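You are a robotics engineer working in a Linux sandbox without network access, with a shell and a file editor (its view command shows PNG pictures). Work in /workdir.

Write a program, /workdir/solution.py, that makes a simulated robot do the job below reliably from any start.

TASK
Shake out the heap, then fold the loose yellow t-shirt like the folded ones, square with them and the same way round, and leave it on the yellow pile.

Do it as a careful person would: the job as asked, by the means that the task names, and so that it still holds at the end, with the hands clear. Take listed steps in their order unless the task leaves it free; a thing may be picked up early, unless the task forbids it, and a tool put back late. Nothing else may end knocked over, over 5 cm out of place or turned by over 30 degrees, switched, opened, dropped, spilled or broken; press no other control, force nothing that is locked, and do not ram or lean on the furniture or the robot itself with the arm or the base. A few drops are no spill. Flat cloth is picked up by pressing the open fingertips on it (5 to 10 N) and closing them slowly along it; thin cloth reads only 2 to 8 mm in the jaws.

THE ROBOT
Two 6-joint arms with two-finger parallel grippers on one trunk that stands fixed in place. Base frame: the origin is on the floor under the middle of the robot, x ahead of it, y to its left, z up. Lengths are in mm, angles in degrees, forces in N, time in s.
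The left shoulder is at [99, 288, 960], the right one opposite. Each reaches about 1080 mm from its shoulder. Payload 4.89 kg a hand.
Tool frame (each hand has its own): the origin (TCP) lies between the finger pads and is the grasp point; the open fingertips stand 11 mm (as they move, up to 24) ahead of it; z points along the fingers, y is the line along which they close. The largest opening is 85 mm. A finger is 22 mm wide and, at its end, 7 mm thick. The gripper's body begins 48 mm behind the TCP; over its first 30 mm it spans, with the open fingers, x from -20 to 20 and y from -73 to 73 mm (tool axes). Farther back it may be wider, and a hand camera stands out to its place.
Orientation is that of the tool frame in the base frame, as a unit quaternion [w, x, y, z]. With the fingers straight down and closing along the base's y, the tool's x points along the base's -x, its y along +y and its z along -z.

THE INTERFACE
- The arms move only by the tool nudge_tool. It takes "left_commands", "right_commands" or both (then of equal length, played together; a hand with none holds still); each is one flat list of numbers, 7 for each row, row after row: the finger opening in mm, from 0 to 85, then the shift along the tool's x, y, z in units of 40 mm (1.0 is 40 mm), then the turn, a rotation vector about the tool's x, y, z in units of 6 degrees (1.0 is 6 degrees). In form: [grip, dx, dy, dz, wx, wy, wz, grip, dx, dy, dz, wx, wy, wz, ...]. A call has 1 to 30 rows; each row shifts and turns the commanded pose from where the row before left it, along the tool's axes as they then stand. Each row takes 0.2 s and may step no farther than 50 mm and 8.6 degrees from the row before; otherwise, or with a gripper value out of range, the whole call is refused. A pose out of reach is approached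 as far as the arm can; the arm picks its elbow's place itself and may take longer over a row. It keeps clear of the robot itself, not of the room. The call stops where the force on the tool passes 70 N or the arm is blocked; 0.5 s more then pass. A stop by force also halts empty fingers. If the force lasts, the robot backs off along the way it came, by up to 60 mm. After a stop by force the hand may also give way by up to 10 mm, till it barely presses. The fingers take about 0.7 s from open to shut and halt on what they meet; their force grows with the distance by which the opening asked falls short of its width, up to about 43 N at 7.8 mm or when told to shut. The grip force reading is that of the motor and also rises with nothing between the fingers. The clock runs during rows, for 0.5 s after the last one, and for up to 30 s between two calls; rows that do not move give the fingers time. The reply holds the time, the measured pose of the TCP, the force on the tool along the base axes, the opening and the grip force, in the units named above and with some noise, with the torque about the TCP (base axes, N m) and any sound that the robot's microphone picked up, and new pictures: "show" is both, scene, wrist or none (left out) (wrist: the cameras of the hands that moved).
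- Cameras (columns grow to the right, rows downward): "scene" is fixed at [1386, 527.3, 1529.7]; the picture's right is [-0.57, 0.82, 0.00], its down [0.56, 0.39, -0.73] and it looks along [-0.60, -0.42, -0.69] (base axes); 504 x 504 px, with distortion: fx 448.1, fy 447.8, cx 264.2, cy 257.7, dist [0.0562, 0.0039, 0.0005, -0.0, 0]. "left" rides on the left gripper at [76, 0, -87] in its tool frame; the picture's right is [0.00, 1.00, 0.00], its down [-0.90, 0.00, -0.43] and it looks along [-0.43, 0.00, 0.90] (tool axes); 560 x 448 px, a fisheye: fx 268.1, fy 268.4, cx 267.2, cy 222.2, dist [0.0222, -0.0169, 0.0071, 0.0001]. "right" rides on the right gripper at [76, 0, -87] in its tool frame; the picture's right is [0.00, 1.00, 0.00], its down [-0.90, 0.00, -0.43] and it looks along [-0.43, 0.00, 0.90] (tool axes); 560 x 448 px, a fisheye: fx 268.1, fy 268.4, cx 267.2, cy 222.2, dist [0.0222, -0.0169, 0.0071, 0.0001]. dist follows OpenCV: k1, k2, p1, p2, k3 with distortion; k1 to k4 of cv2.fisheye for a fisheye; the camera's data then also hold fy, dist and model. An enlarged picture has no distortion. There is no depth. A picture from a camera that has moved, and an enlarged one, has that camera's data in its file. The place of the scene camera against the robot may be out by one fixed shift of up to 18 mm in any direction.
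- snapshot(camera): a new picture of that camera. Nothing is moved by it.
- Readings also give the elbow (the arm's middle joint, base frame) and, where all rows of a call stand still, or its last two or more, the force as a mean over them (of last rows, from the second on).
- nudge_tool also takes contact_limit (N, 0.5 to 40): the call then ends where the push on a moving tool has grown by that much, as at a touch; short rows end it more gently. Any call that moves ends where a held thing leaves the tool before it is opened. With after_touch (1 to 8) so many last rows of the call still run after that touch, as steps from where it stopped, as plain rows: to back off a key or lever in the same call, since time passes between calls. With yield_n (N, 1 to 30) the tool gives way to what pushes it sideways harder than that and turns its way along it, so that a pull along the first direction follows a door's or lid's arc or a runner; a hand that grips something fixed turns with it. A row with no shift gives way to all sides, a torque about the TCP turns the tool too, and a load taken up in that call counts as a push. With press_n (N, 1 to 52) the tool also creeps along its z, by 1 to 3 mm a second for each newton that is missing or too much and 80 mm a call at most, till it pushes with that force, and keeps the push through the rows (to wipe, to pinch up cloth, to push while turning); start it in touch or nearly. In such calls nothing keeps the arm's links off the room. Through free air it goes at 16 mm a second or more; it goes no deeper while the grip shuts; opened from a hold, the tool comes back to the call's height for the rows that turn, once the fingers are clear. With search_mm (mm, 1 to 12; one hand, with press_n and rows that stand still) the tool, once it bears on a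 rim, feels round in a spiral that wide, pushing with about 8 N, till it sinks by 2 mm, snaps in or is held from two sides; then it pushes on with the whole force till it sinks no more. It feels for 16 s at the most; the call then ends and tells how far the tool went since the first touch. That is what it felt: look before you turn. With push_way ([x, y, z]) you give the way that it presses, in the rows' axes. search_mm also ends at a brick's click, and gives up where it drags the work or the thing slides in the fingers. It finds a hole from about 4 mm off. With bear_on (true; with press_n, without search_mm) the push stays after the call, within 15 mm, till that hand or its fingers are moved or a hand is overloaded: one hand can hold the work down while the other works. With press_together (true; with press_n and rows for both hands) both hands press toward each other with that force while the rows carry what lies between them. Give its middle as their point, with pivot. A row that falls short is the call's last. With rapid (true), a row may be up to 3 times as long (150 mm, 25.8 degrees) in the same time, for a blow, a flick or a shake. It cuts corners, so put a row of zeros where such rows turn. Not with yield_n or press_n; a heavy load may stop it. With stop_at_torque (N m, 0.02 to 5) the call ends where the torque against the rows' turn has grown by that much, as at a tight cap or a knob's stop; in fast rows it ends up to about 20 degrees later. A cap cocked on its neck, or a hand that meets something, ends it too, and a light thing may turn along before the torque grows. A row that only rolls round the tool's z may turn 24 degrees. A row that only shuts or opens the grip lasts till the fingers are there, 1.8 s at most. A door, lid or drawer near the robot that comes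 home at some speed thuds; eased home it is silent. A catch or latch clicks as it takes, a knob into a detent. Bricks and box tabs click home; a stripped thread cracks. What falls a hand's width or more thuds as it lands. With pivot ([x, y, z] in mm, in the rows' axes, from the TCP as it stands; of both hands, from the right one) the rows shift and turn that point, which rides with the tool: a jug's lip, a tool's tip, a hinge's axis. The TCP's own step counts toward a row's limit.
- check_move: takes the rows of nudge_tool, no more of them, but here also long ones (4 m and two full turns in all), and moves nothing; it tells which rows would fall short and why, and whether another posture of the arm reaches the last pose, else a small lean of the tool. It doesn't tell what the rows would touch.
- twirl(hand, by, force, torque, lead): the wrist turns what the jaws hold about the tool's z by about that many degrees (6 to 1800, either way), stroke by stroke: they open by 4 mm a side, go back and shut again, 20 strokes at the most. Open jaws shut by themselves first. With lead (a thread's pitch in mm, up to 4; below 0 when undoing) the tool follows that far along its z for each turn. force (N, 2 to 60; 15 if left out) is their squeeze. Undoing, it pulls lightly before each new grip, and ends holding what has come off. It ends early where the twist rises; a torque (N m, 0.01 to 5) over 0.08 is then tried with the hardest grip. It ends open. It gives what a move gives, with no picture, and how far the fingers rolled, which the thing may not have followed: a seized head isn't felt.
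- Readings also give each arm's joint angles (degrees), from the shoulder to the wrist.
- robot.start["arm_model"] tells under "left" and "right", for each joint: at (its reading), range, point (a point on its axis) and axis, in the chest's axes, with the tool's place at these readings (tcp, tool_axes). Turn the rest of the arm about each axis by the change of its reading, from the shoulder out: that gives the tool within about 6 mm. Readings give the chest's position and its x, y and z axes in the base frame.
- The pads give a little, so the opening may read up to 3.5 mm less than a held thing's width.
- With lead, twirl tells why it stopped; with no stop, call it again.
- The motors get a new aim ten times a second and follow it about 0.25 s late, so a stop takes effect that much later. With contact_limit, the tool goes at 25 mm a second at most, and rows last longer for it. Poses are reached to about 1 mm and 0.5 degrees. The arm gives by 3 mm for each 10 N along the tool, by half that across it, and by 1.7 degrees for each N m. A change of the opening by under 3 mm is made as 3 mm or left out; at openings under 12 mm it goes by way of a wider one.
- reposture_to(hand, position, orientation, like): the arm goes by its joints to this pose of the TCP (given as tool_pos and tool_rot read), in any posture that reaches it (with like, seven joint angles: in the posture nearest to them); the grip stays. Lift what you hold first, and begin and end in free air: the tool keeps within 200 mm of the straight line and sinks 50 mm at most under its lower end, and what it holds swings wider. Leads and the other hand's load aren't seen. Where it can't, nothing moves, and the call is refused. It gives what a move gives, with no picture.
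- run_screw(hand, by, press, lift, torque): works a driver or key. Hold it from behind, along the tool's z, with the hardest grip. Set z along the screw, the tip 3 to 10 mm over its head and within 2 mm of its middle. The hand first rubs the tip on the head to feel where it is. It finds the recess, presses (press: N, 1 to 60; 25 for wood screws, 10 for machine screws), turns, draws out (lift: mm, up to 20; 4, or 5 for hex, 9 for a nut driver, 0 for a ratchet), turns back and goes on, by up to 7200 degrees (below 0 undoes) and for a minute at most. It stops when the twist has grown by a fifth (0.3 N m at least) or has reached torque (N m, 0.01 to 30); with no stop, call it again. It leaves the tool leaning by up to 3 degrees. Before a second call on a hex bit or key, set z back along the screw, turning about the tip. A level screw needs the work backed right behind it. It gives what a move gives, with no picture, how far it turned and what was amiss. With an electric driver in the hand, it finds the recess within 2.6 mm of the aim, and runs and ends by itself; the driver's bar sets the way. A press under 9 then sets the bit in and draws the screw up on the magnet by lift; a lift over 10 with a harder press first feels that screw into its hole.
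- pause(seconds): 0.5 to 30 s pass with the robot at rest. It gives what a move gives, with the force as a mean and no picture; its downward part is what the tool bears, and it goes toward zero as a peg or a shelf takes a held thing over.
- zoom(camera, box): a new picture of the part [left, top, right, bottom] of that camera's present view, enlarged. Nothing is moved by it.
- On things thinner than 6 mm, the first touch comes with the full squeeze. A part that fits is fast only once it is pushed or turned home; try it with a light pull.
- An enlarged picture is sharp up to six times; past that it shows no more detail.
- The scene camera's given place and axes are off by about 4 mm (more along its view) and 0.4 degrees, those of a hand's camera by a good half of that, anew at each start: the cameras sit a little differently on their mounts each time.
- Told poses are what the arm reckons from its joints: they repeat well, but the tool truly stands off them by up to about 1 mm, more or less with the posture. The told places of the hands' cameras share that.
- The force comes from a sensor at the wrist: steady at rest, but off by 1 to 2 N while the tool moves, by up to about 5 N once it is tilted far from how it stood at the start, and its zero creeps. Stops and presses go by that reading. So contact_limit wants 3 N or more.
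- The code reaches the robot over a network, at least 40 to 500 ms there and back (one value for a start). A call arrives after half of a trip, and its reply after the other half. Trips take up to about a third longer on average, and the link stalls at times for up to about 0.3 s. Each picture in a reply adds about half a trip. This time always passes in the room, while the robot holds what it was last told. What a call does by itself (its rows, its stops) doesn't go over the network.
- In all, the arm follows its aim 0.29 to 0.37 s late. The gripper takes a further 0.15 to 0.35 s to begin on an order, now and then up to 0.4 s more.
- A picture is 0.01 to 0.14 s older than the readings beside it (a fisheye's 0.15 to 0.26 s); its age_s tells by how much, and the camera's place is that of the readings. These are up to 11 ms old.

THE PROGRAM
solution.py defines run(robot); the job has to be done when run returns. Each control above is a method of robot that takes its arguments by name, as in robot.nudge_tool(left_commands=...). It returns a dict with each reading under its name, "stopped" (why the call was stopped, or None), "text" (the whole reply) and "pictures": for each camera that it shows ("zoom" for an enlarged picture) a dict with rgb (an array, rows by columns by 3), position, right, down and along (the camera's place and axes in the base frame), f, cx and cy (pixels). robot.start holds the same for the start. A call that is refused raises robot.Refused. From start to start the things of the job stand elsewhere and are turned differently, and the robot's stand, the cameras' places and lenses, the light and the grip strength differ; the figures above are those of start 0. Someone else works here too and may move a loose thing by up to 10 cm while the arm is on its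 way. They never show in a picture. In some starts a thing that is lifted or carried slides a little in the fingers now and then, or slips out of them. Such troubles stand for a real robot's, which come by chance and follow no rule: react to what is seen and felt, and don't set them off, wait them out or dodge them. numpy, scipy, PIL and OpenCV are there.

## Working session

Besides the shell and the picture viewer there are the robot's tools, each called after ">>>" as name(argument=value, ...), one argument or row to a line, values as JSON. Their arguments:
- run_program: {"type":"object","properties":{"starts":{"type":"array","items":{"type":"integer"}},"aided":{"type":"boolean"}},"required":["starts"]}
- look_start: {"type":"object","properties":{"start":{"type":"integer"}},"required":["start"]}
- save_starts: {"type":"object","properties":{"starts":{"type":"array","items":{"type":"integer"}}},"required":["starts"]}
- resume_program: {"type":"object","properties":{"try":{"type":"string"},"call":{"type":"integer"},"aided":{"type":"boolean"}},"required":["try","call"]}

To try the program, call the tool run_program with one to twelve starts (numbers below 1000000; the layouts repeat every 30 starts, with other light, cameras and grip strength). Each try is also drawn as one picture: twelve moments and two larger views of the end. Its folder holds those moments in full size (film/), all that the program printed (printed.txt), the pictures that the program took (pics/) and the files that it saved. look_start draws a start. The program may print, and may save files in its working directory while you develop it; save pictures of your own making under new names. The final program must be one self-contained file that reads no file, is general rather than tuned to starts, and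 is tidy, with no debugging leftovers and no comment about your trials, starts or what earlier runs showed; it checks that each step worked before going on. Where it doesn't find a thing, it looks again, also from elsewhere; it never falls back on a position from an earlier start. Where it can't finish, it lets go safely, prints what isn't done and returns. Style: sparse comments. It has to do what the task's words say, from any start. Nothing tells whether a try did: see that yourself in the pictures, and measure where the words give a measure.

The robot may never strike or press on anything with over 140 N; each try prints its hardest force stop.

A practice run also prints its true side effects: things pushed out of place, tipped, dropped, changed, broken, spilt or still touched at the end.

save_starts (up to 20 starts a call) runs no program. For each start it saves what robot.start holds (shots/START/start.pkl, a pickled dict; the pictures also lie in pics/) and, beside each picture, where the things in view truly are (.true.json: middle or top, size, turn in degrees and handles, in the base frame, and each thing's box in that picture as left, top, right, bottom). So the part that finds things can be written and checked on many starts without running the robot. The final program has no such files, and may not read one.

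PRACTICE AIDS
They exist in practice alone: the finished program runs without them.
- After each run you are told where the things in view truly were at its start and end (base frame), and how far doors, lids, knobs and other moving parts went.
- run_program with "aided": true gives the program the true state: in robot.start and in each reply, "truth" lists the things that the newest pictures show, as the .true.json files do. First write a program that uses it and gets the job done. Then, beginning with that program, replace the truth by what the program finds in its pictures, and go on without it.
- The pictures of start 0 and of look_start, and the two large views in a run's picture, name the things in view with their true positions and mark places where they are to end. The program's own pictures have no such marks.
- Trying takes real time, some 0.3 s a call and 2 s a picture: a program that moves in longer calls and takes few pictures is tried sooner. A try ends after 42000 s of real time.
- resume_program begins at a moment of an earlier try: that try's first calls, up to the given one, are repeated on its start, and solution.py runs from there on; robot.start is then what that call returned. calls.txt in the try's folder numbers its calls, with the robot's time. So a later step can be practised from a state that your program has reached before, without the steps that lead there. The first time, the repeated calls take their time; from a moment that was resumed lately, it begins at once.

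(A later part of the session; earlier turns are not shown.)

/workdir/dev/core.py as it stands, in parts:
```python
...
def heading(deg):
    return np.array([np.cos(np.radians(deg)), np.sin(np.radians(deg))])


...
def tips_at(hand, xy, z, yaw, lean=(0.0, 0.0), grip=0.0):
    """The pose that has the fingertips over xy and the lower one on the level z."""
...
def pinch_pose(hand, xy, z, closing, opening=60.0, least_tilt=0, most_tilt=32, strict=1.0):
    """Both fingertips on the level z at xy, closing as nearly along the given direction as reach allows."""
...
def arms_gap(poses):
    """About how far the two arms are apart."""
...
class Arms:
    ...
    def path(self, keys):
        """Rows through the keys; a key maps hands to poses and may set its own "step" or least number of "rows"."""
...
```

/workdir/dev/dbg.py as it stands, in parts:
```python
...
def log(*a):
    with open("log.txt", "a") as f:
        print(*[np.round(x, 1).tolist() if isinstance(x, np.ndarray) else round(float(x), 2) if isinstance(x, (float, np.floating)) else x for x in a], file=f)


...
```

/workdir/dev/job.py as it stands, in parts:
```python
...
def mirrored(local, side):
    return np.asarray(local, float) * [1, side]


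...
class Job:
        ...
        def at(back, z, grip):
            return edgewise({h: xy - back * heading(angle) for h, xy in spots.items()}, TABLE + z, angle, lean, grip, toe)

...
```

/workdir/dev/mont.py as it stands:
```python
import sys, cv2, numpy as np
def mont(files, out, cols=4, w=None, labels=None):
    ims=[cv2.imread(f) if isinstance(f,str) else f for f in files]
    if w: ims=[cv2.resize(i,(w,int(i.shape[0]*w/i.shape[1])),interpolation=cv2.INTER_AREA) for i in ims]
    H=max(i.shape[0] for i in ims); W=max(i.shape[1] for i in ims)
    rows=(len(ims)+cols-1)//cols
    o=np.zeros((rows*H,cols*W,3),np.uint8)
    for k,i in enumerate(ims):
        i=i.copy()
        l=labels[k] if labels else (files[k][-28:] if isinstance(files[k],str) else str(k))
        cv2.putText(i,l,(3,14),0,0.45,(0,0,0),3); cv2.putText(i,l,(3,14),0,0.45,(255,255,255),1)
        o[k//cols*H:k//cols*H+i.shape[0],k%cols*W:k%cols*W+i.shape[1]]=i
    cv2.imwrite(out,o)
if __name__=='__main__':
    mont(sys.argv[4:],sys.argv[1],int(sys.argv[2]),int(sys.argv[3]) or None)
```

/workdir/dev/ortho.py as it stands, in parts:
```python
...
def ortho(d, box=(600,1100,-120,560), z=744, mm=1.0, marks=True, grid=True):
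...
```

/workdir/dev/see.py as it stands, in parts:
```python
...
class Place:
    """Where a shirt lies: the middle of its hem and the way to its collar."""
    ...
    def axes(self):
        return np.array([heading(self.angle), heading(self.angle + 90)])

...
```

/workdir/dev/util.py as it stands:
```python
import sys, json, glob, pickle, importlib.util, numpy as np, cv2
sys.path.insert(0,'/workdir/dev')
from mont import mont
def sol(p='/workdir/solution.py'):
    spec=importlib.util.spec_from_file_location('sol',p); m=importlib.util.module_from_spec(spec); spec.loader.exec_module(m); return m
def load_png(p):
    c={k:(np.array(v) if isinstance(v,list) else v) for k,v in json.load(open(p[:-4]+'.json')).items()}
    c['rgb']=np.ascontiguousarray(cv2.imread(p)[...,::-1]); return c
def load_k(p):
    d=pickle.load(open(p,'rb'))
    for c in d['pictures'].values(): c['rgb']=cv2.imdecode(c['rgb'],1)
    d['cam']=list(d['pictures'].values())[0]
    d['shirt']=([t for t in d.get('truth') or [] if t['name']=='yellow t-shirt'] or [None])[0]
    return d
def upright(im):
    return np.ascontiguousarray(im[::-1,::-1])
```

View /tmp/a.png

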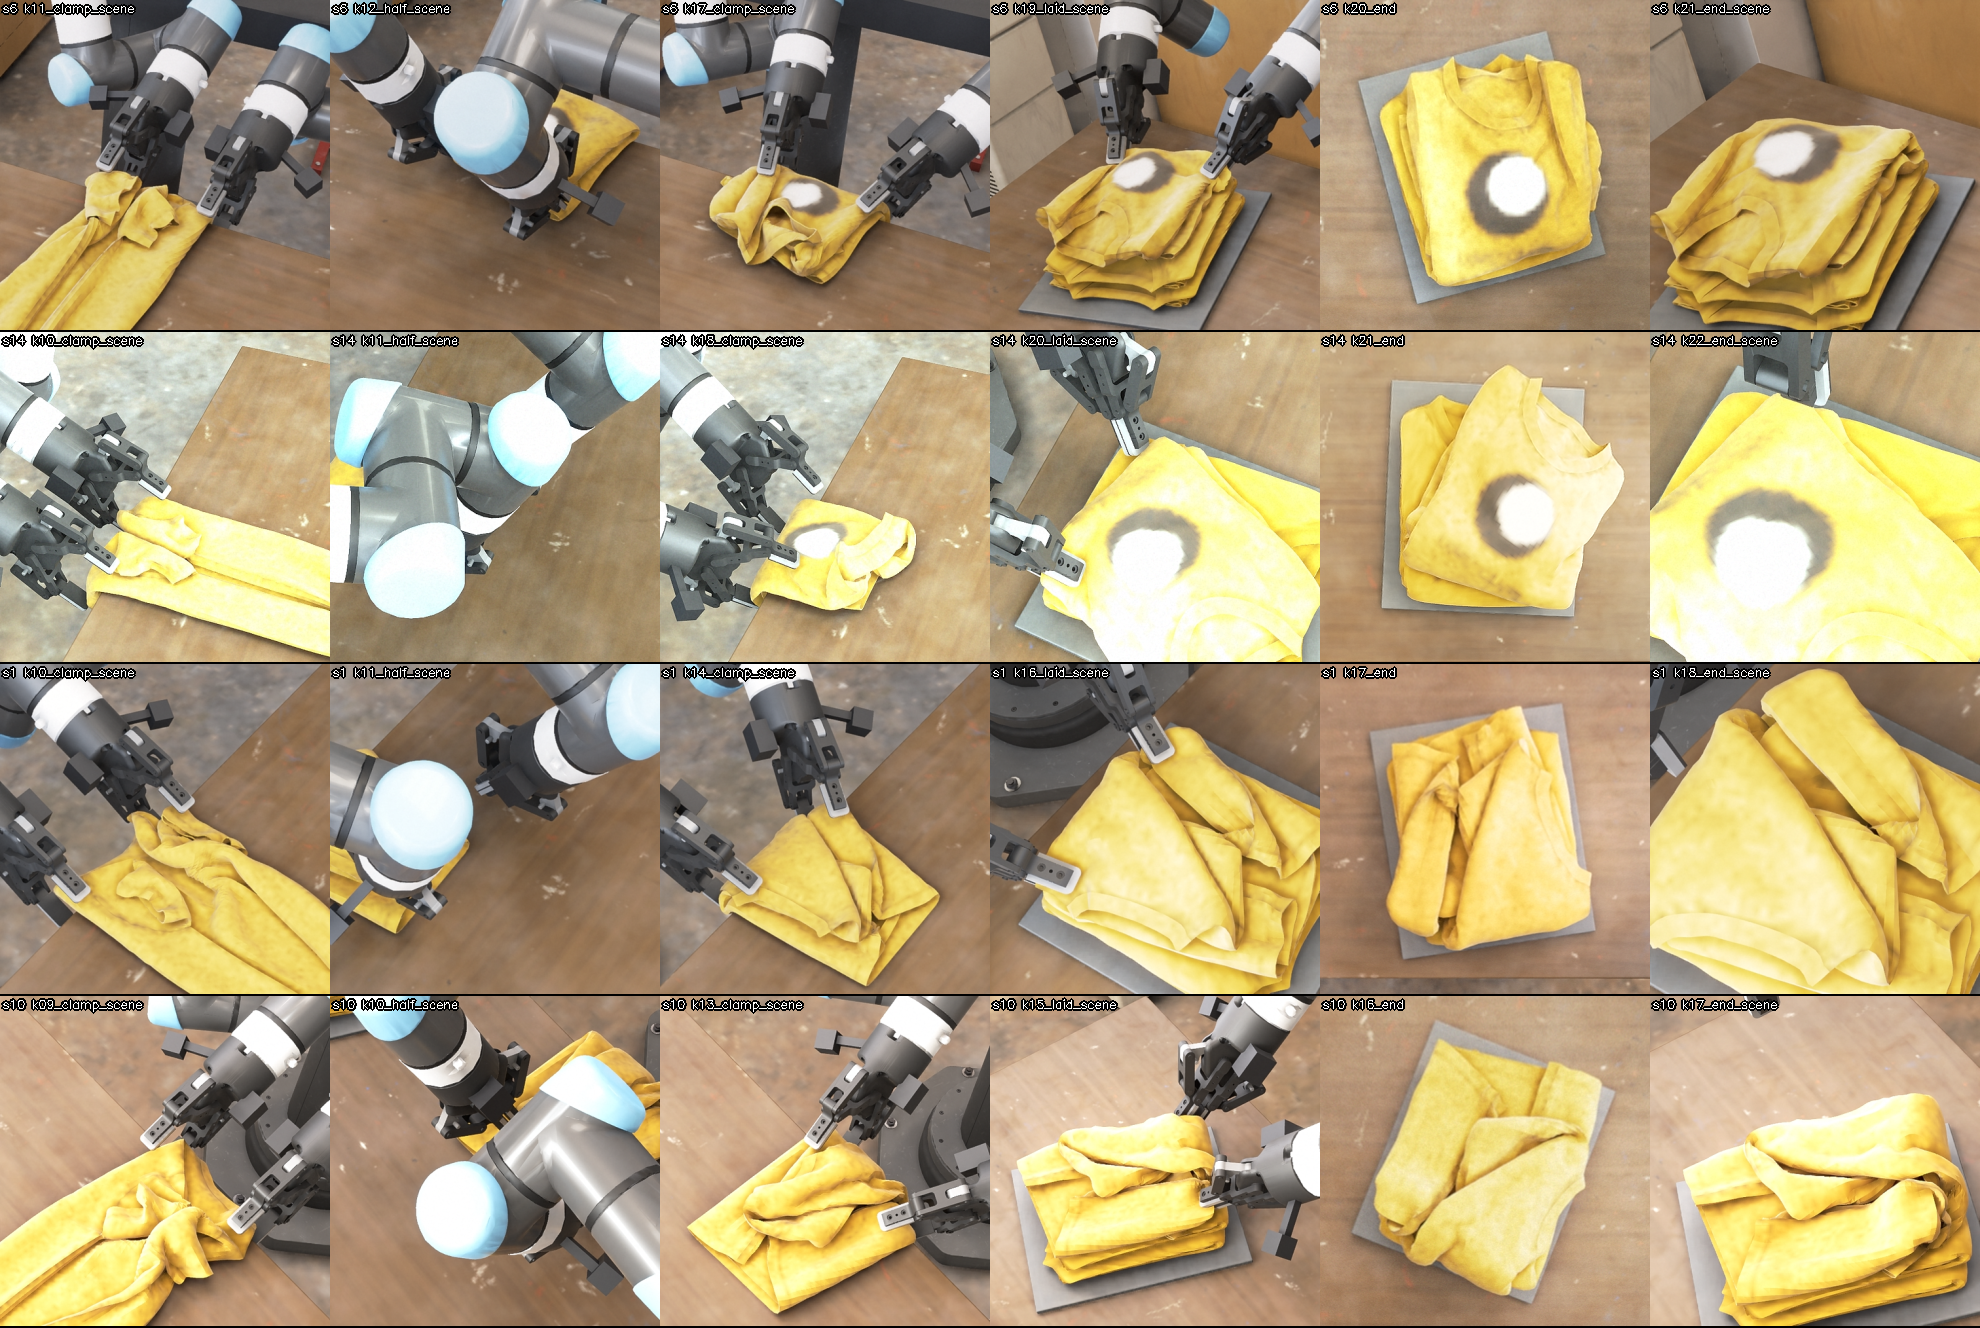

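View /tmp/c.png

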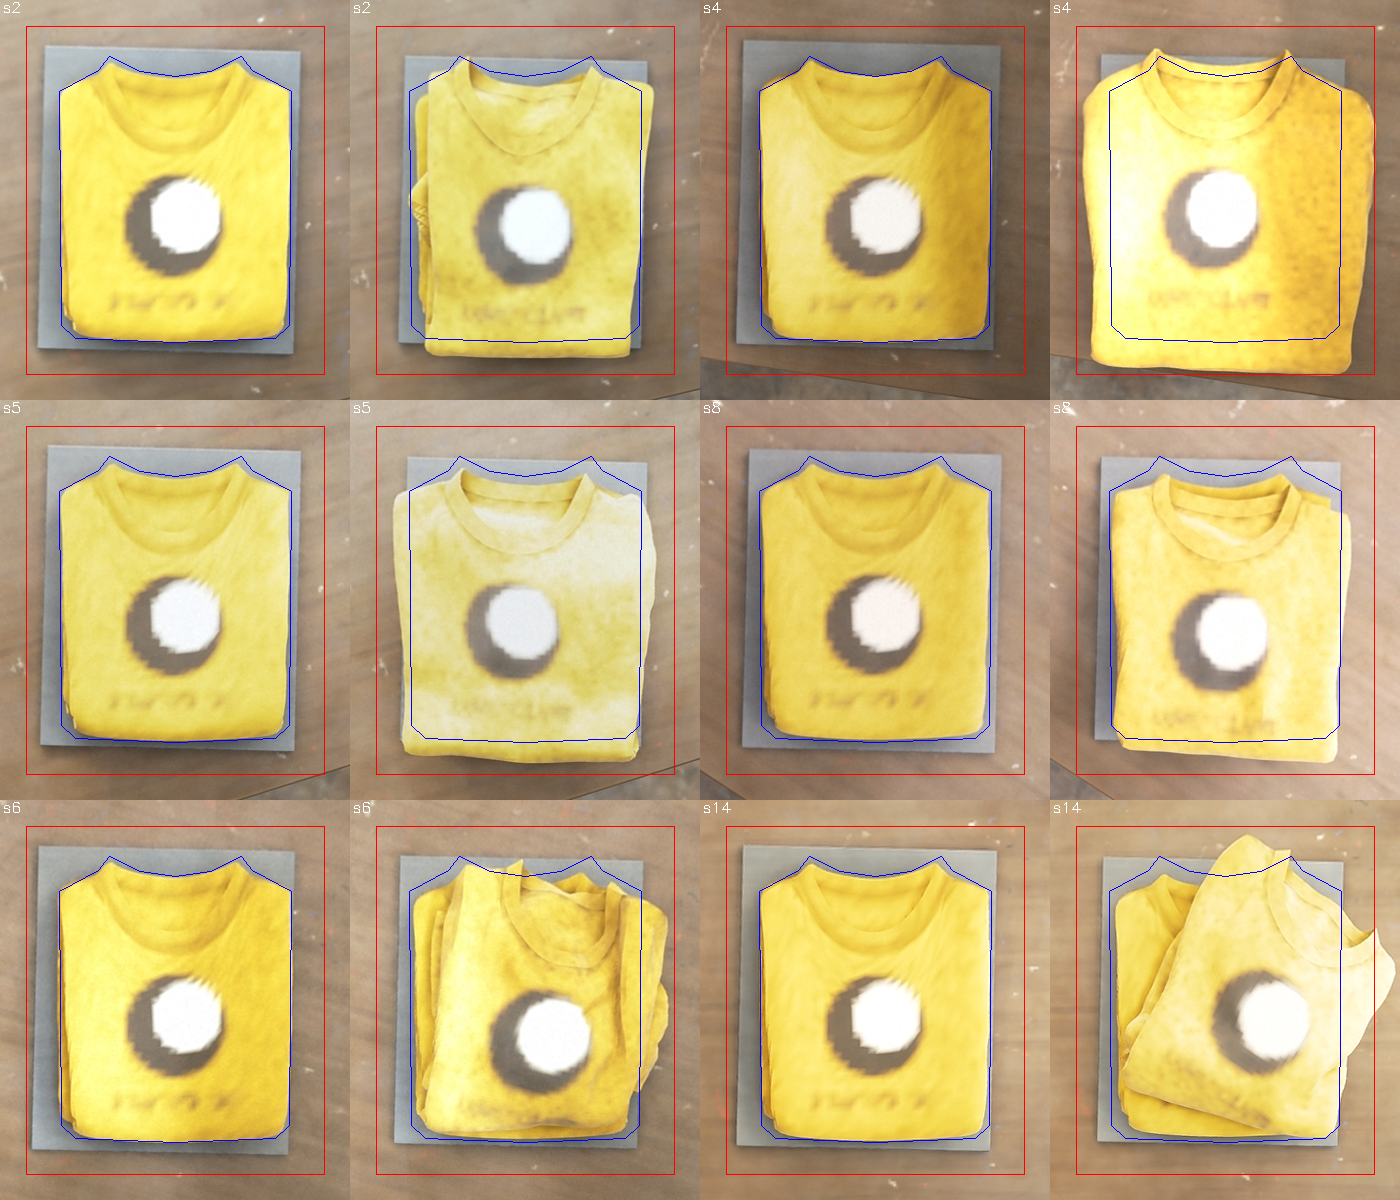

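```bash
cd /workdir; python dev/ortho.py /tmp/a.png 4 1.6 520,1060,-130,620 'runs/017_start17/k*_spread.pkl'; grep -v "^      T" runs/017_start17/log.txt | cut -c1-200 | sed -n 1,200p; for s in 2 4 5 8; do grep "PIC" runs/017_start$s/log.txt | sed 's/.*\], \[[^]]*\], //' | tr '\n' ' '; echo; done
```

```text
variant {'closing': -5, 'sleeve': 42, 'iron': 1, 'fold': 558, 'half': 62, 'lean': 60}
  call n=7/7  t=3.0 (+3.0, real 8) l [765, 200, 1170] e1 F[0, 0, 0] g85.2 r [816, -250, 1080] e0 F[0, 0, 0] g85.2 
PIC 1 pile t=None ([[711, 334, 742], [788, 353, 741], [844, 251, 741], [739, 423, 741]], [886.0, 322.0, 742.0], 0.2, 848.0)
pile [802.7, -291.3] 347.19 752.38 0.99 468.0
PIC 2 spread t=None ([[711, 334, 742], [788, 353, 741], [844, 251, 741], [739, 423, 741]], [886.0, 322.0, 742.0], 0.2, 848.0)
fit [803.0, 14.7] 93.28 184.96 0.22 108.0 sleeves [0, 0] print 0.0 last None
step trail
pinch left [800.3, 265.7, 758.3, 64.6, 0.0, 0.0, 60.0]
  call n=11/11  t=8.2 (+5.2, real 96) l [800, 266, 764] e3 F[-2, 0, 8] g60.1 r [815, -249, 1081] e2 F[0, 0, 0] g85.2 
  call n=8/8 {'press_n': 7} t=11.2 (+3.0, real 123) l [800, 264, 768] e0 F[-1, 1, 9] g6.4 r [815, -249, 1082] e2 F[-1, 0, 0] g85.2 
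  call n=30/30  t=19.6 (+8.4, real 569) l [698, 20, 774] e3 F[0, -1, 0] g44.9 r [700, -350, 1080] e1 F[0, 0, 0] g85.2 
  call n=11/11  t=22.9 (+3.3, real 107) l [764, 200, 1171] e1 F[0, 0, 0] g84.8 r [828, -291, 1080] e0 F[-1, 0, 0] g85.2 
PIC 3 spread t=None ([[713, 163, 742], [734, 104, 748], [696, 31, 746], [728, 326, 741]], [739.0, 231.0, 742.0], 0.34, 792.0)
fit [1087.9, 105.7] 156.67 264.24 0.34 1264.0 sleeves [261.5, 0.0] print 0.0 last trail
step ends
pinch left [809.6, 328.8, 758.3, 53.3, 0.0, 0.0, 60.0] right [708.8, 10.3, 758.3, 57.7, 0.0, 0.0, 60.0]
  call n=12/12  t=27.6 (+4.7, real 130) l [810, 329, 762] e2 F[0, 0, 2] g60.8 r [709, 10, 760] e0 F[0, 0, 3] g60.5 
  call n=8/8 {'press_n': 7} t=30.9 (+3.3, real 228) l [810, 328, 767] e2 F[0, -1, 11] g4.8 r [708, 9, 765] e0 F[-2, 1, 8] g6.4 
  call n=10/10  t=34.0 (+3.1, real 270) l [672, 306, 1163] e2 F[0, 0, 0] g4.8 r [669, 0, 1164] e3 F[0, 0, 0] g6.4 
  call n=8/13 {'contact_limit': 4} t=37.1 (+3.1, real 224) l [672, 347, 1164] e3 F[0, -3, 0] g4.8 r [670, -43, 1163] e1 F[0, 3, -1] g6.4 stopped in row 11 (right hand): the force on the tool changed b
span 333.98 379.61
  call n=9/9 {'rapid': True} t=39.8 (+2.7, real 220) l [590, 380, 1078] e0 F[0, -2, -1] g4.8 r [590, 0, 1079] e1 F[0, 2, -1] g6.4 
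  call n=25/25  t=46.3 (+6.5, real 298) l [766, 200, 1169] e2 F[0, 0, -1] g84.8 r [829, -292, 1080] e1 F[1, 0, -1] g85.2 
PIC 4 spread t=None ([[822, 56, 742], [901, 117, 766], [907, 30, 746], [844, 361, 741]], [875.0, 271.0, 747.0], 0.32, 790.0)
fit [763.8, 374.3] 280.09 288.77 0.33 244.0 sleeves [155.5, 0.0] print 0.0 last ends
step trail
pinch left [838.9, 359.2, 758.3, -38.0, 0.0, -0.0, 60.0]
  call n=12/12  t=50.3 (+4.0, real 36) l [840, 362, 762] e3 F[0, 0, 3] g60.1 r [829, -292, 1080] e0 F[0, 0, 0] g85.2 
  call n=8/8 {'press_n': 7} t=53.0 (+2.7, real 107) l [840, 363, 767] e1 F[-1, 0, 11] g4.4 r [828, -292, 1080] e0 F[0, 0, 0] g85.2 
  call n=30/30  t=61.3 (+8.3, real 376) l [700, 500, 772] e1 F[0, 0, 0] g44.9 r [701, -350, 1081] e1 F[0, 0, 0] g85.2 
  call n=13/13  t=64.8 (+3.5, real 43) l [767, 200, 1171] e3 F[0, 0, 0] g84.8 r [830, -290, 1080] e1 F[-1, 0, 0] g85.2 
PIC 5 spread t=None ([[797, 338, 741], [784, 88, 749], [865, 151, 741], [694, 489, 762]], [777.0, 346.0, 749.0], 0.37, 785.0)
fit [1131.2, 299.5] 173.75 220.16 0.32 4508.0 sleeves [250.0, 0.0] print 0.0 last trail
step ends
pinch left [704.9, 493.2, 758.3, -51.5, 0.0, -0.0, 60.0] right [837.0, 117.6, 760.8, 94.1, -1.4, 19.9, 60.0]
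  call n=15/15  t=69.3 (+4.5, real 33) l [703, 492, 760] e3 F[0, 0, 0] g60.8 r [837, 119, 764] e2 F[0, 2, 0] g60.5 
  call n=8/8 {'press_n': 7} t=72.3 (+3.0, real 139) l [703, 492, 765] e1 F[0, -3, 11] g3.6 r [837, 118, 768] e4 F[-2, 2, 10] g4.8 
  call n=10/10  t=76.0 (+3.7, real 163) l [672, 364, 1163] e2 F[0, 0, 0] g3.6 r [670, 0, 1163] e3 F[0, 0, -1] g4.8 
  call n=10/13 {'contact_limit': 4} t=79.6 (+3.6, real 147) l [671, 413, 1163] e3 F[0, -3, 0] g3.6 r [670, -52, 1162] e2 F[0, 3, 0] g4.8 stopped in row 13 (left hand): the force on the tool changed by
span 389.74 455.5
  call n=9/9 {'rapid': True} t=82.3 (+2.7, real 156) l [590, 456, 1079] e1 F[0, -3, 0] g3.6 r [590, 0, 1080] e2 F[0, 2, 0] g4.8 
  call n=25/25  t=89.6 (+7.3, real 244) l [764, 201, 1170] e1 F[0, 0, 0] g84.8 r [829, -292, 1082] e2 F[0, 0, 0] g84.8 
PIC 6 spread t=None ([[716, 244, 742], [864, -16, 750], [768, 53, 741], [931, 462, 761]], [765.0, 309.0, 744.0], 0.52, 767.0)
fit [788.6, 399.9] 272.19 194.07 0.51 4844.0 sleeves [163.3, 0.0] print 0.0 last ends
step trail
pinch left [741.6, 239.8, 758.3, -10.0, 0.0, -0.0, 60.0]
  call n=11/11  t=93.5 (+3.9, real 50) l [741, 242, 763] e3 F[-1, 0, 4] g60.1 r [829, -291, 1082] e2 F[0, 0, 0] g84.8 
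  call n=8/8 {'press_n': 7} t=96.8 (+3.3, real 137) l [741, 242, 767] e1 F[1, -2, 12] g5.2 r [829, -291, 1081] e1 F[0, 0, 1] g84.8 
  call n=30/30  t=105.2 (+8.4, real 353) l [697, 501, 772] e3 F[0, 0, 0] g44.5 r [700, -350, 1081] e1 F[0, 0, 0] g84.8 
  call n=13/13  t=108.7 (+3.5, real 63) l [766, 199, 1170] e1 F[0, 0, 0] g84.8 r [829, -291, 1082] e2 F[-1, 0, 0] g84.8 
PIC 7 spread t=None ([[677, 515, 750], [721, 287, 747], [728, 348, 771], [798, 378, 748]], [711.0, 485.0, 742.0], 0.24, 796.0)
fit [466.1, 438.6] 9.36 210.75 0.34 348.0 sleeves [0.0, 236.0] print 0.0 last trail
step trail
pinch left [697.6, 511.6, 758.3, -25.8, 0.0, -0.0, 60.0]
  call n=13/13  t=113.6 (+4.9, real 57) l [698, 511, 760] e1 F[0, 0, 0] g59.5 r [829, -291, 1081] e1 F[0, 0, 0] g84.8 
  call n=8/8 {'press_n': 7} t=116.6 (+3.0, real 108) l [696, 512, 764] e1 F[-2, -1, 13] g3.6 r [828, -292, 1082] e2 F[0, 0, 0] g84.8 
  call n=30/30  t=124.1 (+7.5, real 219) l [699, 19, 772] e1 F[0, 0, 0] g44.9 r [700, -349, 1081] e2 F[0, 0, 0] g84.8 
  call n=10/10  t=127.8 (+3.7, real 57) l [766, 198, 1170] e2 F[0, 0, 0] g84.8 r [829, -292, 1082] e3 F[0, 0, 0] g84.8 
PIC 8 spread t=None ([[683, -6, 757], [734, 172, 742], [730, 136, 758], [728, 262, 750]], [708.0, 36.0, 747.0], 0.24, 791.0)
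fit [528.9, 330.2] 292.68 238.54 0.41 1044.0 sleeves [253.8, 0.0] print 0.0 last trail
step trail
pinch left [706.9, -12.9, 758.3, 17.3, 0.0, 0.0, 60.0]
  call n=12/12  t=131.8 (+4.0, real 24) l [706, -15, 761] e2 F[1, 0, 3] g60.1 r [829, -292, 1082] e0 F[0, 0, 0] g84.8 
  call n=8/8 {'press_n': 7} t=134.3 (+2.5, real 72) l [706, -15, 766] e2 F[2, 1, 6] g3.6 r [829, -292, 1082] e0 F[0, 0, 0] g84.8 
  call n=30/30  t=142.0 (+7.7, real 206) l [709, 54, 804] e2 F[0, 0, 0] g3.6 r [700, -348, 1079] e2 F[-1, 0, 0] g84.8 
  call n=14/14  t=146.3 (+4.3, real 52) l [768, 202, 1170] e3 F[0, -1, 0] g84.8 r [829, -290, 1078] e2 F[-1, 0, 0] g84.8 
PIC 9 spread t=None ([[684, 6, 742], [758, 187, 741], [920, 454, 749], [772, 280, 768]], [817.0, 294.0, 741.0], 0.4, 783.0)
fit [833.7, 61.6] 114.37 354.66 0.44 644.0 sleeves [0.0, 253.4] print 0.0 last trail
0.21, 848.0) 0.21, 848.0) 0.34, 790.0) 0.73, 772.0) 0.93, 769.0) 0.7, 774.0) 0.45, 779.0) 0.45, 780.0) 0.44, 780.0) 0.22, 817.0) 0.25, 783.0) 0.25, 783.0) 0.25, 782.0) 0.13, 1027.0) 0.24, 833.0) 0.25, 827.0) 0.25, 827.0) 
0.2, 848.0) 0.2, 848.0) 0.44, 785.0) 0.74, 764.0) 0.99, 760.0) 0.8, 769.0) 0.57, 777.0) 0.52, 776.0) 0.51, 776.0) 0.26, 797.0) 0.31, 777.0) 0.31, 777.0) 0.31, 777.0) 0.15, 1026.0) 0.34, 824.0) 0.35, 819.0) 0.35, 819.0) 
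0.21, 848.0) 0.21, 848.0) 0.4, 792.0) 0.73, 777.0) 0.94, 769.0) 0.75, 782.0) 0.5, 782.0) 0.47, 776.0) 0.47, 776.0) 0.24, 811.0) 0.28, 781.0) 0.28, 781.0) 0.28, 781.0) 0.15, 1025.0) 0.28, 836.0) 0.29, 827.0) 0.29, 827.0) 
0.21, 848.0) 0.21, 848.0) 0.32, 789.0) 0.71, 773.0) 0.93, 774.0) 0.72, 775.0) 0.48, 780.0) 0.46, 780.0) 0.44, 775.0) 0.44, 775.0) 0.22, 805.0) 0.27, 777.0) 0.27, 777.0) 0.26, 776.0) 0.26, 776.0) 0.25, 775.0) 0.25, 775.0) 0.24, 775.0) 0.14, 1031.0) 0.25, 834.0) 0.26, 829.0) 0.26, 829.0) 
```

View /tmp/a.png

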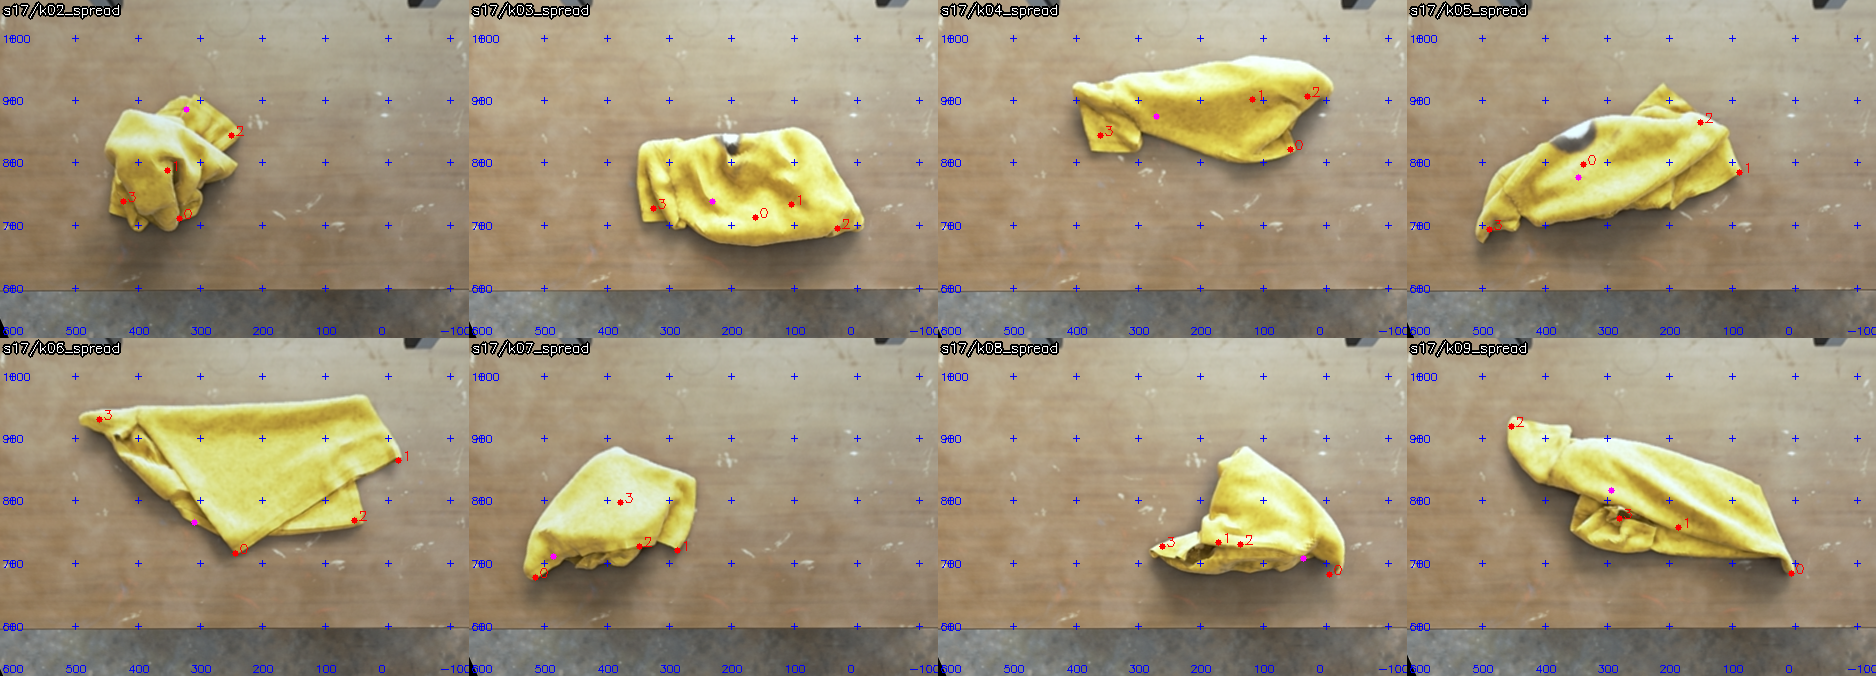

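```bash
cd /workdir; python - <<'E'
import sys,glob
sys.path.insert(0,'dev')
from util import *
from ortho import ortho
ims=[];lab=[]
for s in (4,5,15,3,7,2):
    fs=sorted(glob.glob(f'runs/017_start{s}/k*.pkl'))
    sp=[f for f in fs if 'spread' in f][-1]; sd=[f for f in fs if 'side' in f][0]; st=[f for f in fs if 'strip' in f][0]
    for f,box in ((sp,(560,800,-130,440)),(sd,(560,800,20,300)),(st,(560,800,20,300))):
        ims.append(ortho(load_k(f),box,mm=0.75,grid=False)[0])
rows=[np.hstack(ims[i:i+3]) for i in range(0,len(ims),3)]
cv2.imwrite('/tmp/a.png',np.vstack(rows))
E
```

```text
(no output)
```

View /tmp/a.png

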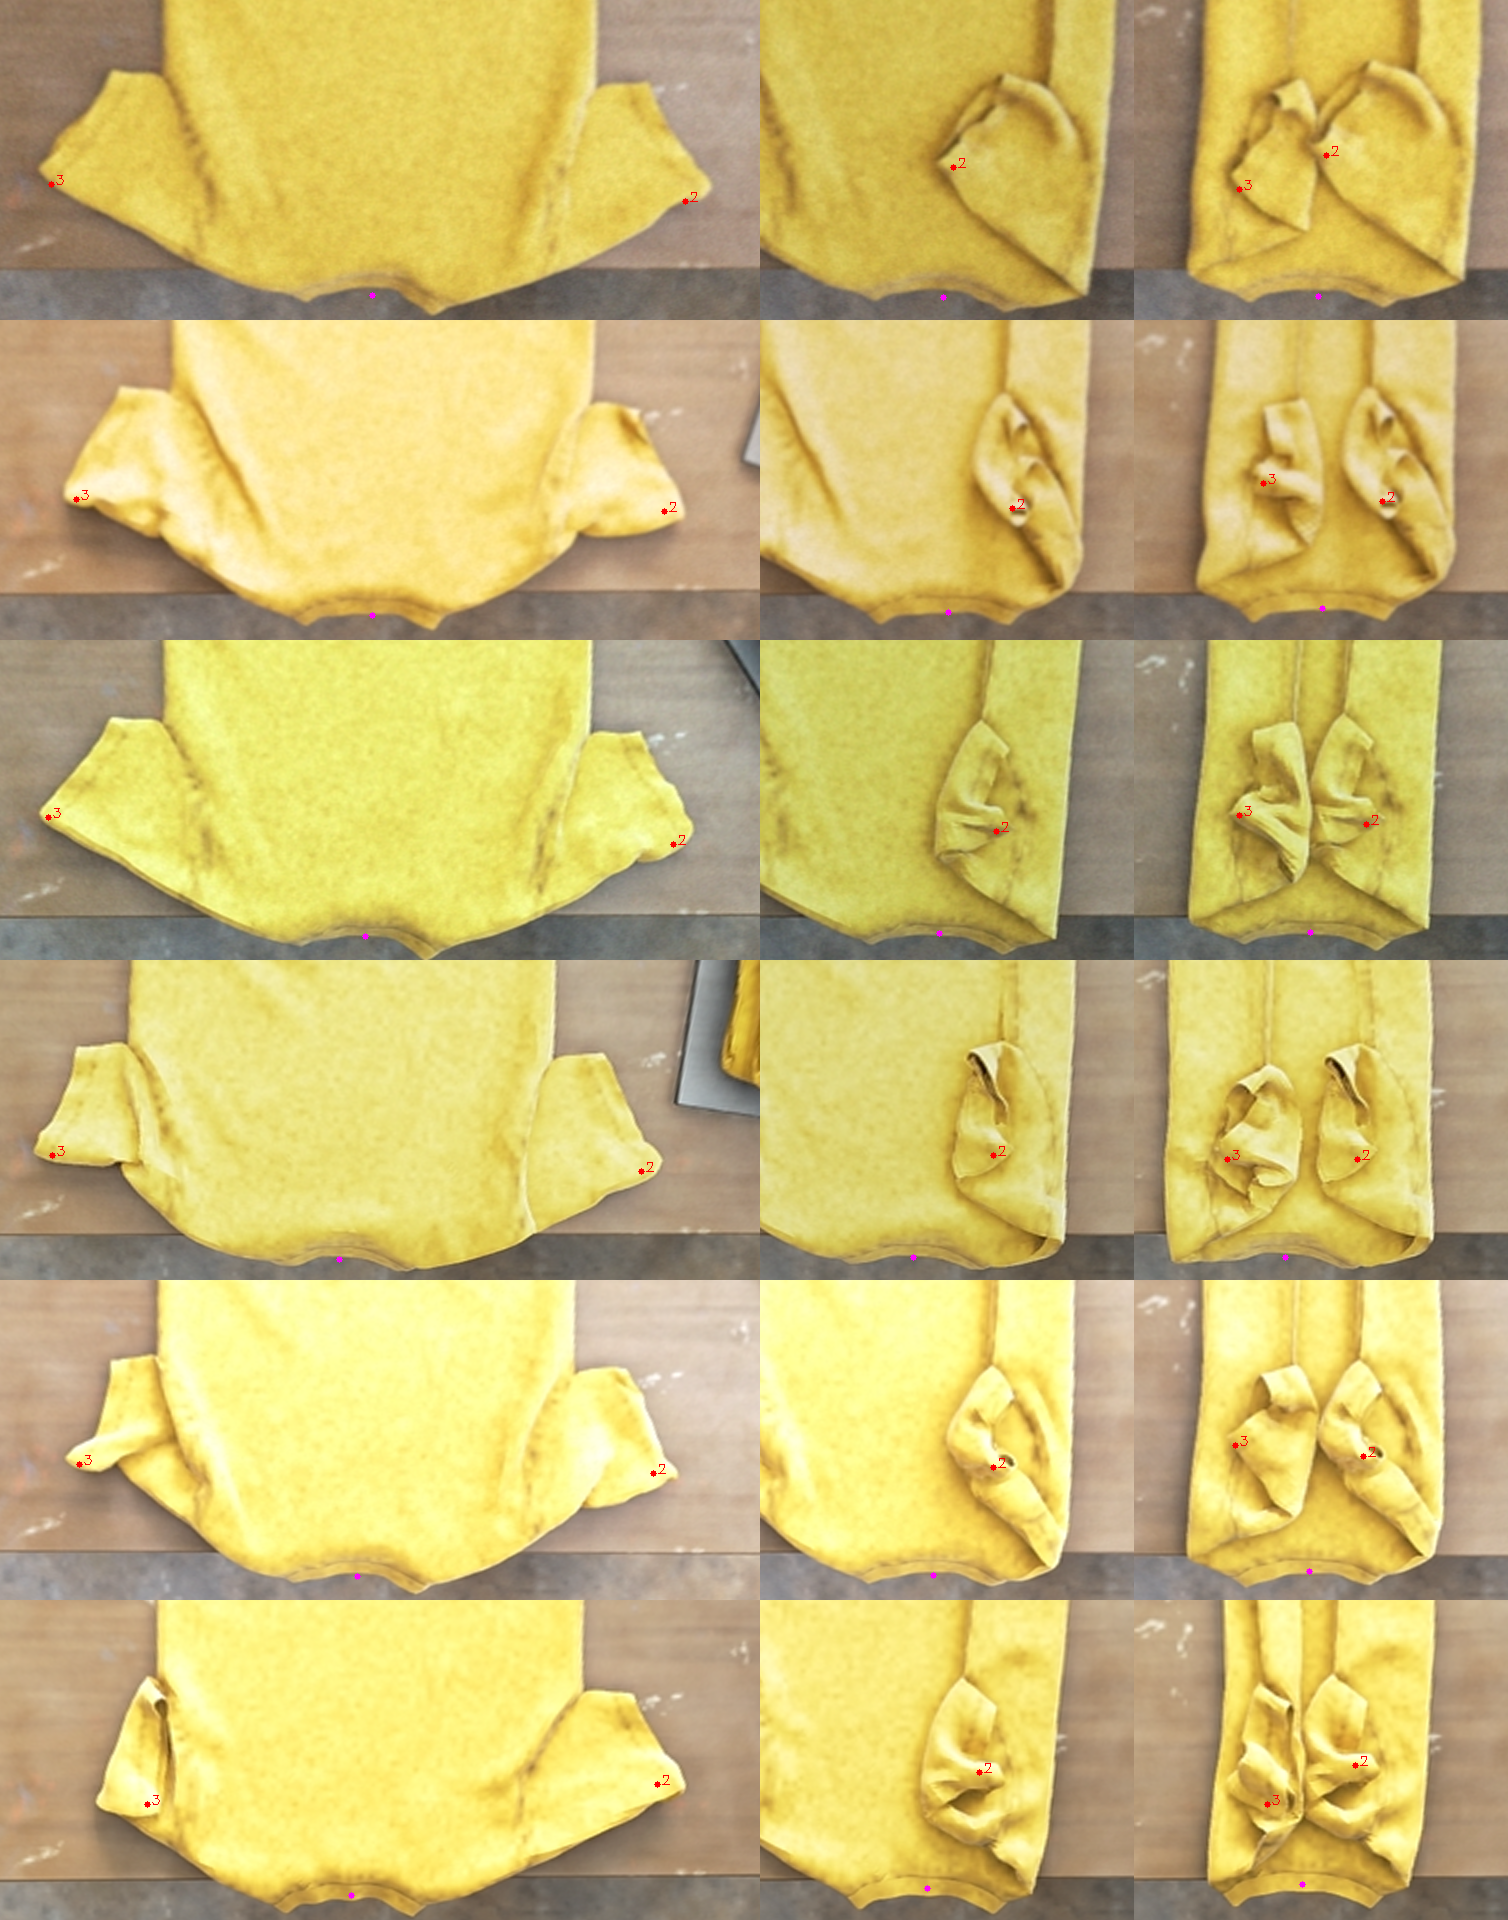

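```bash
cd /workdir; cat > dev/t4.py <<'E'
import sys
sys.path.insert(0,'/workdir/dev')
from util import *
S=sol()
for y0 in (150,190):
  sh=S.Place((1003,y0),177)
  for side in (1,-1):
    left=S.pinch_pose('left',sh.at(S.mirrored((28,150),side)),740,sh.axes[1],42,most_tilt=36,strict=3)
    L=S.tips_at('left',sh.at(S.mirrored((28,58),side)),754,left[3],left[4:6])
    print('y0',y0,'side',side,'left',np.round(left),np.round(L))
    for closing in (31,121):
        for least in (0,12,20,28):
            q=S.pinch_pose('right',sh.at(S.mirrored((296,228),side)),740,S.heading(sh.angle+side*closing),42,least,36)
            if q is not None: print('  pinch closing',closing,np.round(q),round(S.arms_gap(dict(left=left,right=q))),round(S.arms_gap(dict(left=left+70*S.UP,right=q+70*S.UP))))
    for u in (40,20,0,-20):
        xy=sh.at(S.mirrored((296,u),side))
        print('  u',u,[[round(S.arms_gap(dict(left=L,right=S.tips_at('right',xy,756,yaw,t*S.heading(az))))) for t,az in ((0,0),(15,0),(30,0),(15,45),(30,45),(45,45),(30,90))] for yaw in ((-34,56) if side>0 else (114,))])
E
python dev/t4.py; python - <<'E'
import glob,re
for f in sorted(glob.glob('/workdir/runs/01[2-7]_start*/log.txt')):
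    if '016' in f: continue
    out=[];L=open(f).read().split('\n')
    for i,l in enumerate(L):
        if l.startswith('step'):
            g=[x for x in L[i:i+12] if 'press_n' in x]
            gs=re.findall(r' g([\d.]+)',g[0]) if g else []
            out.append(l[5:]+'('+','.join(x for x in gs if float(x)<20)+')')
    if out: print(f[14:-8],' '.join(out))
E
```

```text
y0 150 side 1 left [958.   2. 764.  -3.  24.  -1.  42.] [963.  94. 780.  -3.  24.  -1.   0.]
  pinch closing 31 [695. -62. 762. 118.  -0.   0.  42.] 13 13
  pinch closing 31 [695. -67. 763.  88.   0.  12.  42.] 47 47
  pinch closing 31 [695. -70. 764.  88.   1.  20.  42.] 68 68
  pinch closing 31 [695. -72. 764.  88.   1.  28.  42.] 86 86
  pinch closing 121 [695. -62. 762.  28.   0.   0.  42.] 13 13
  pinch closing 121 [692. -64. 763.  28.  11.   6.  42.] 51 51
  pinch closing 121 [689. -66. 764.  28.  18.   9.  42.] 72 72
  pinch closing 121 [687. -67. 764.  28.  25.  13.  42.] 90 90
  u 40 [[-42, 7, 47, -3, 37, 69, 5], [-42, 8, 48, -3, 36, 66, 5]]
  u 20 [[-39, 9, 48, -7, 31, 64, -9], [-39, 9, 49, -7, 30, 61, -10]]
  u 0 [[-36, 12, 35, -8, 27, 60, -22], [-36, 12, 35, -8, 26, 58, -22]]
  u -20 [[-32, -8, 17, -5, 26, 58, -33], [-32, -8, 17, -5, 25, 55, -33]]
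y0 150 side -1 left [980. 301. 763.  -3.   8.  -0.  42.] [975. 210. 779.  -3.   8.  -0.   0.]
  u 40 [[19, 41, 22, 72, 99, 120, 76]]
  u 20 [[24, 52, 30, 80, 111, 134, 89]]
  u 0 [[31, 64, 39, 89, 124, 149, 103]]
  u -20 [[40, 76, 49, 100, 138, 165, 118]]
y0 190 side 1 left [960.  42. 764.  -3.  20.  -1.  42.] [964. 134. 779.  -3.  20.  -1.   0.]
  pinch closing 31 [695. -22. 762. 118.  -0.   0.  42.] 19 19
  pinch closing 31 [695. -27. 763.  88.   0.  12.  42.] 53 53
  pinch closing 31 [695. -30. 764.  88.   1.  20.  42.] 74 74
  pinch closing 31 [695. -32. 764.  88.   1.  28.  42.] 93 93
  pinch closing 121 [695. -22. 762.  28.   0.   0.  42.] 19 19
  pinch closing 121 [692. -24. 763.  28.  11.   6.  42.] 59 59
  pinch closing 121 [689. -26. 764.  28.  18.   9.  42.] 82 82
  pinch closing 121 [687. -27. 764.  28.  25.  13.  42.] 101 101
  u 40 [[-28, 24, 64, 12, 53, 86, 15], [-28, 24, 64, 12, 52, 83, 15]]
  u 20 [[-26, 23, 46, 9, 48, 82, 3], [-26, 23, 46, 9, 46, 79, 2]]
  u 0 [[-24, 3, 28, 9, 45, 78, -10], [-24, 3, 28, 9, 43, 75, -10]]
  u -20 [[-22, -17, 11, 11, 43, 76, -20], [-22, -16, 11, 11, 42, 74, -21]]
y0 190 side -1 left [981. 341. 762.  -3.   4.  -0.  42.] [976. 250. 778.  -3.   6.  -1.   0.]
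  u 40 [[45, 27, 10, 68, 81, 101, 81]]
  u 20 [[39, 37, 16, 79, 92, 115, 94]]
  u 0 [[37, 48, 24, 91, 105, 130, 108]]
  u -20 [[46, 60, 33, 104, 118, 145, 122]]
015_start1 trail(8.2) ends(5.3,5.3) hem(4.0,3.6) pull(6.9,5.0) trail(6.9) ends(9.6,6.3) sleeves(4.0,5.0)
015_start10 trail(6.0) ends(4.3,6.9) hem(3.6,2.8) sleeves(7.1,4.1) hem(2.4,2.4) pull(7.6,4.1) pull(8.0,4.8)
015_start14 trail(5.5) ends(6.5,8.0) hem(4.5,5.2)
015_start15 trail(6.5) ends(4.5,5.2) hem(4.0,3.5)
015_start16 trail(4.5) ends(5.9,3.1) trail(5.2) ends(3.8,3.5) sleeves(6.3,5.2) hem(2.1,2.4) pull(4.5,2.4)
015_start2 trail(4.0) ends(3.6,6.1) hem(3.6,3.6) pull(4.0,4.4) pull(4.0,11.5) trail(4.8) ends(4.4,3.1)
015_start3 trail(6.9) ends(4.0,6.3) hem(4.0,3.6) pull(5.9,4.3) pull(5.3,4.3) trail(5.0) ends(7.9,6.3)
015_start4 trail(5.7) ends(3.9,3.3) hem(4.8,4.5)
015_start5 trail(4.5) ends(3.2,8.0) hem(4.8,4.5)
015_start6 trail(4.4) ends(4.8,7.2) sleeves(5.2,3.6) hem(3.6,5.2) pull(4.4,5.2)
015_start7 trail(5.7) ends(4.1,7.3) sleeves(5.7,4.3) hem(4.1,3.2) pull(4.9,5.7)
015_start8 trail(4.4) ends(5.3,5.3) hem(3.9,3.7) pull(12.0,3.9)
017_start1 trail(5.3) ends(4.3,4.3) hem(6.9,2.3)
017_start10 trail(6.0) ends(4.8,5.2) hem(2.8,3.2)
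017_start14 trail(5.5) ends(5.2,8.0) hem(3.2,2.8)
017_start15 trail(5.2) ends(4.8,5.2) hem(3.5,2.8)
017_start17 trail(6.4) ends(4.8,6.4) trail(4.4) ends(3.6,4.8) trail(5.2) trail(3.6) trail(3.6)
017_start2 trail(4.0) ends(5.2,4.4) hem(3.1,3.1)
017_start3 trail(6.9) ends(4.3,4.3) hem(3.6,2.6)
017_start4 trail(3.6) ends(4.8,4.5) hem(3.9,3.6)
017_start5 trail(4.8) ends(4.0,4.5) hem(3.5,6.0)
017_start6 trail(5.2) ends(4.0,5.6) sleeves(5.2,7.5) hem(6.0,3.2)
017_start7 trail(4.9) ends(4.3,6.5) sleeves(4.1,6.5) hem(3.2,3.5)
017_start8 trail(5.3) ends(6.0,5.5) hem(3.2,3.2)
```

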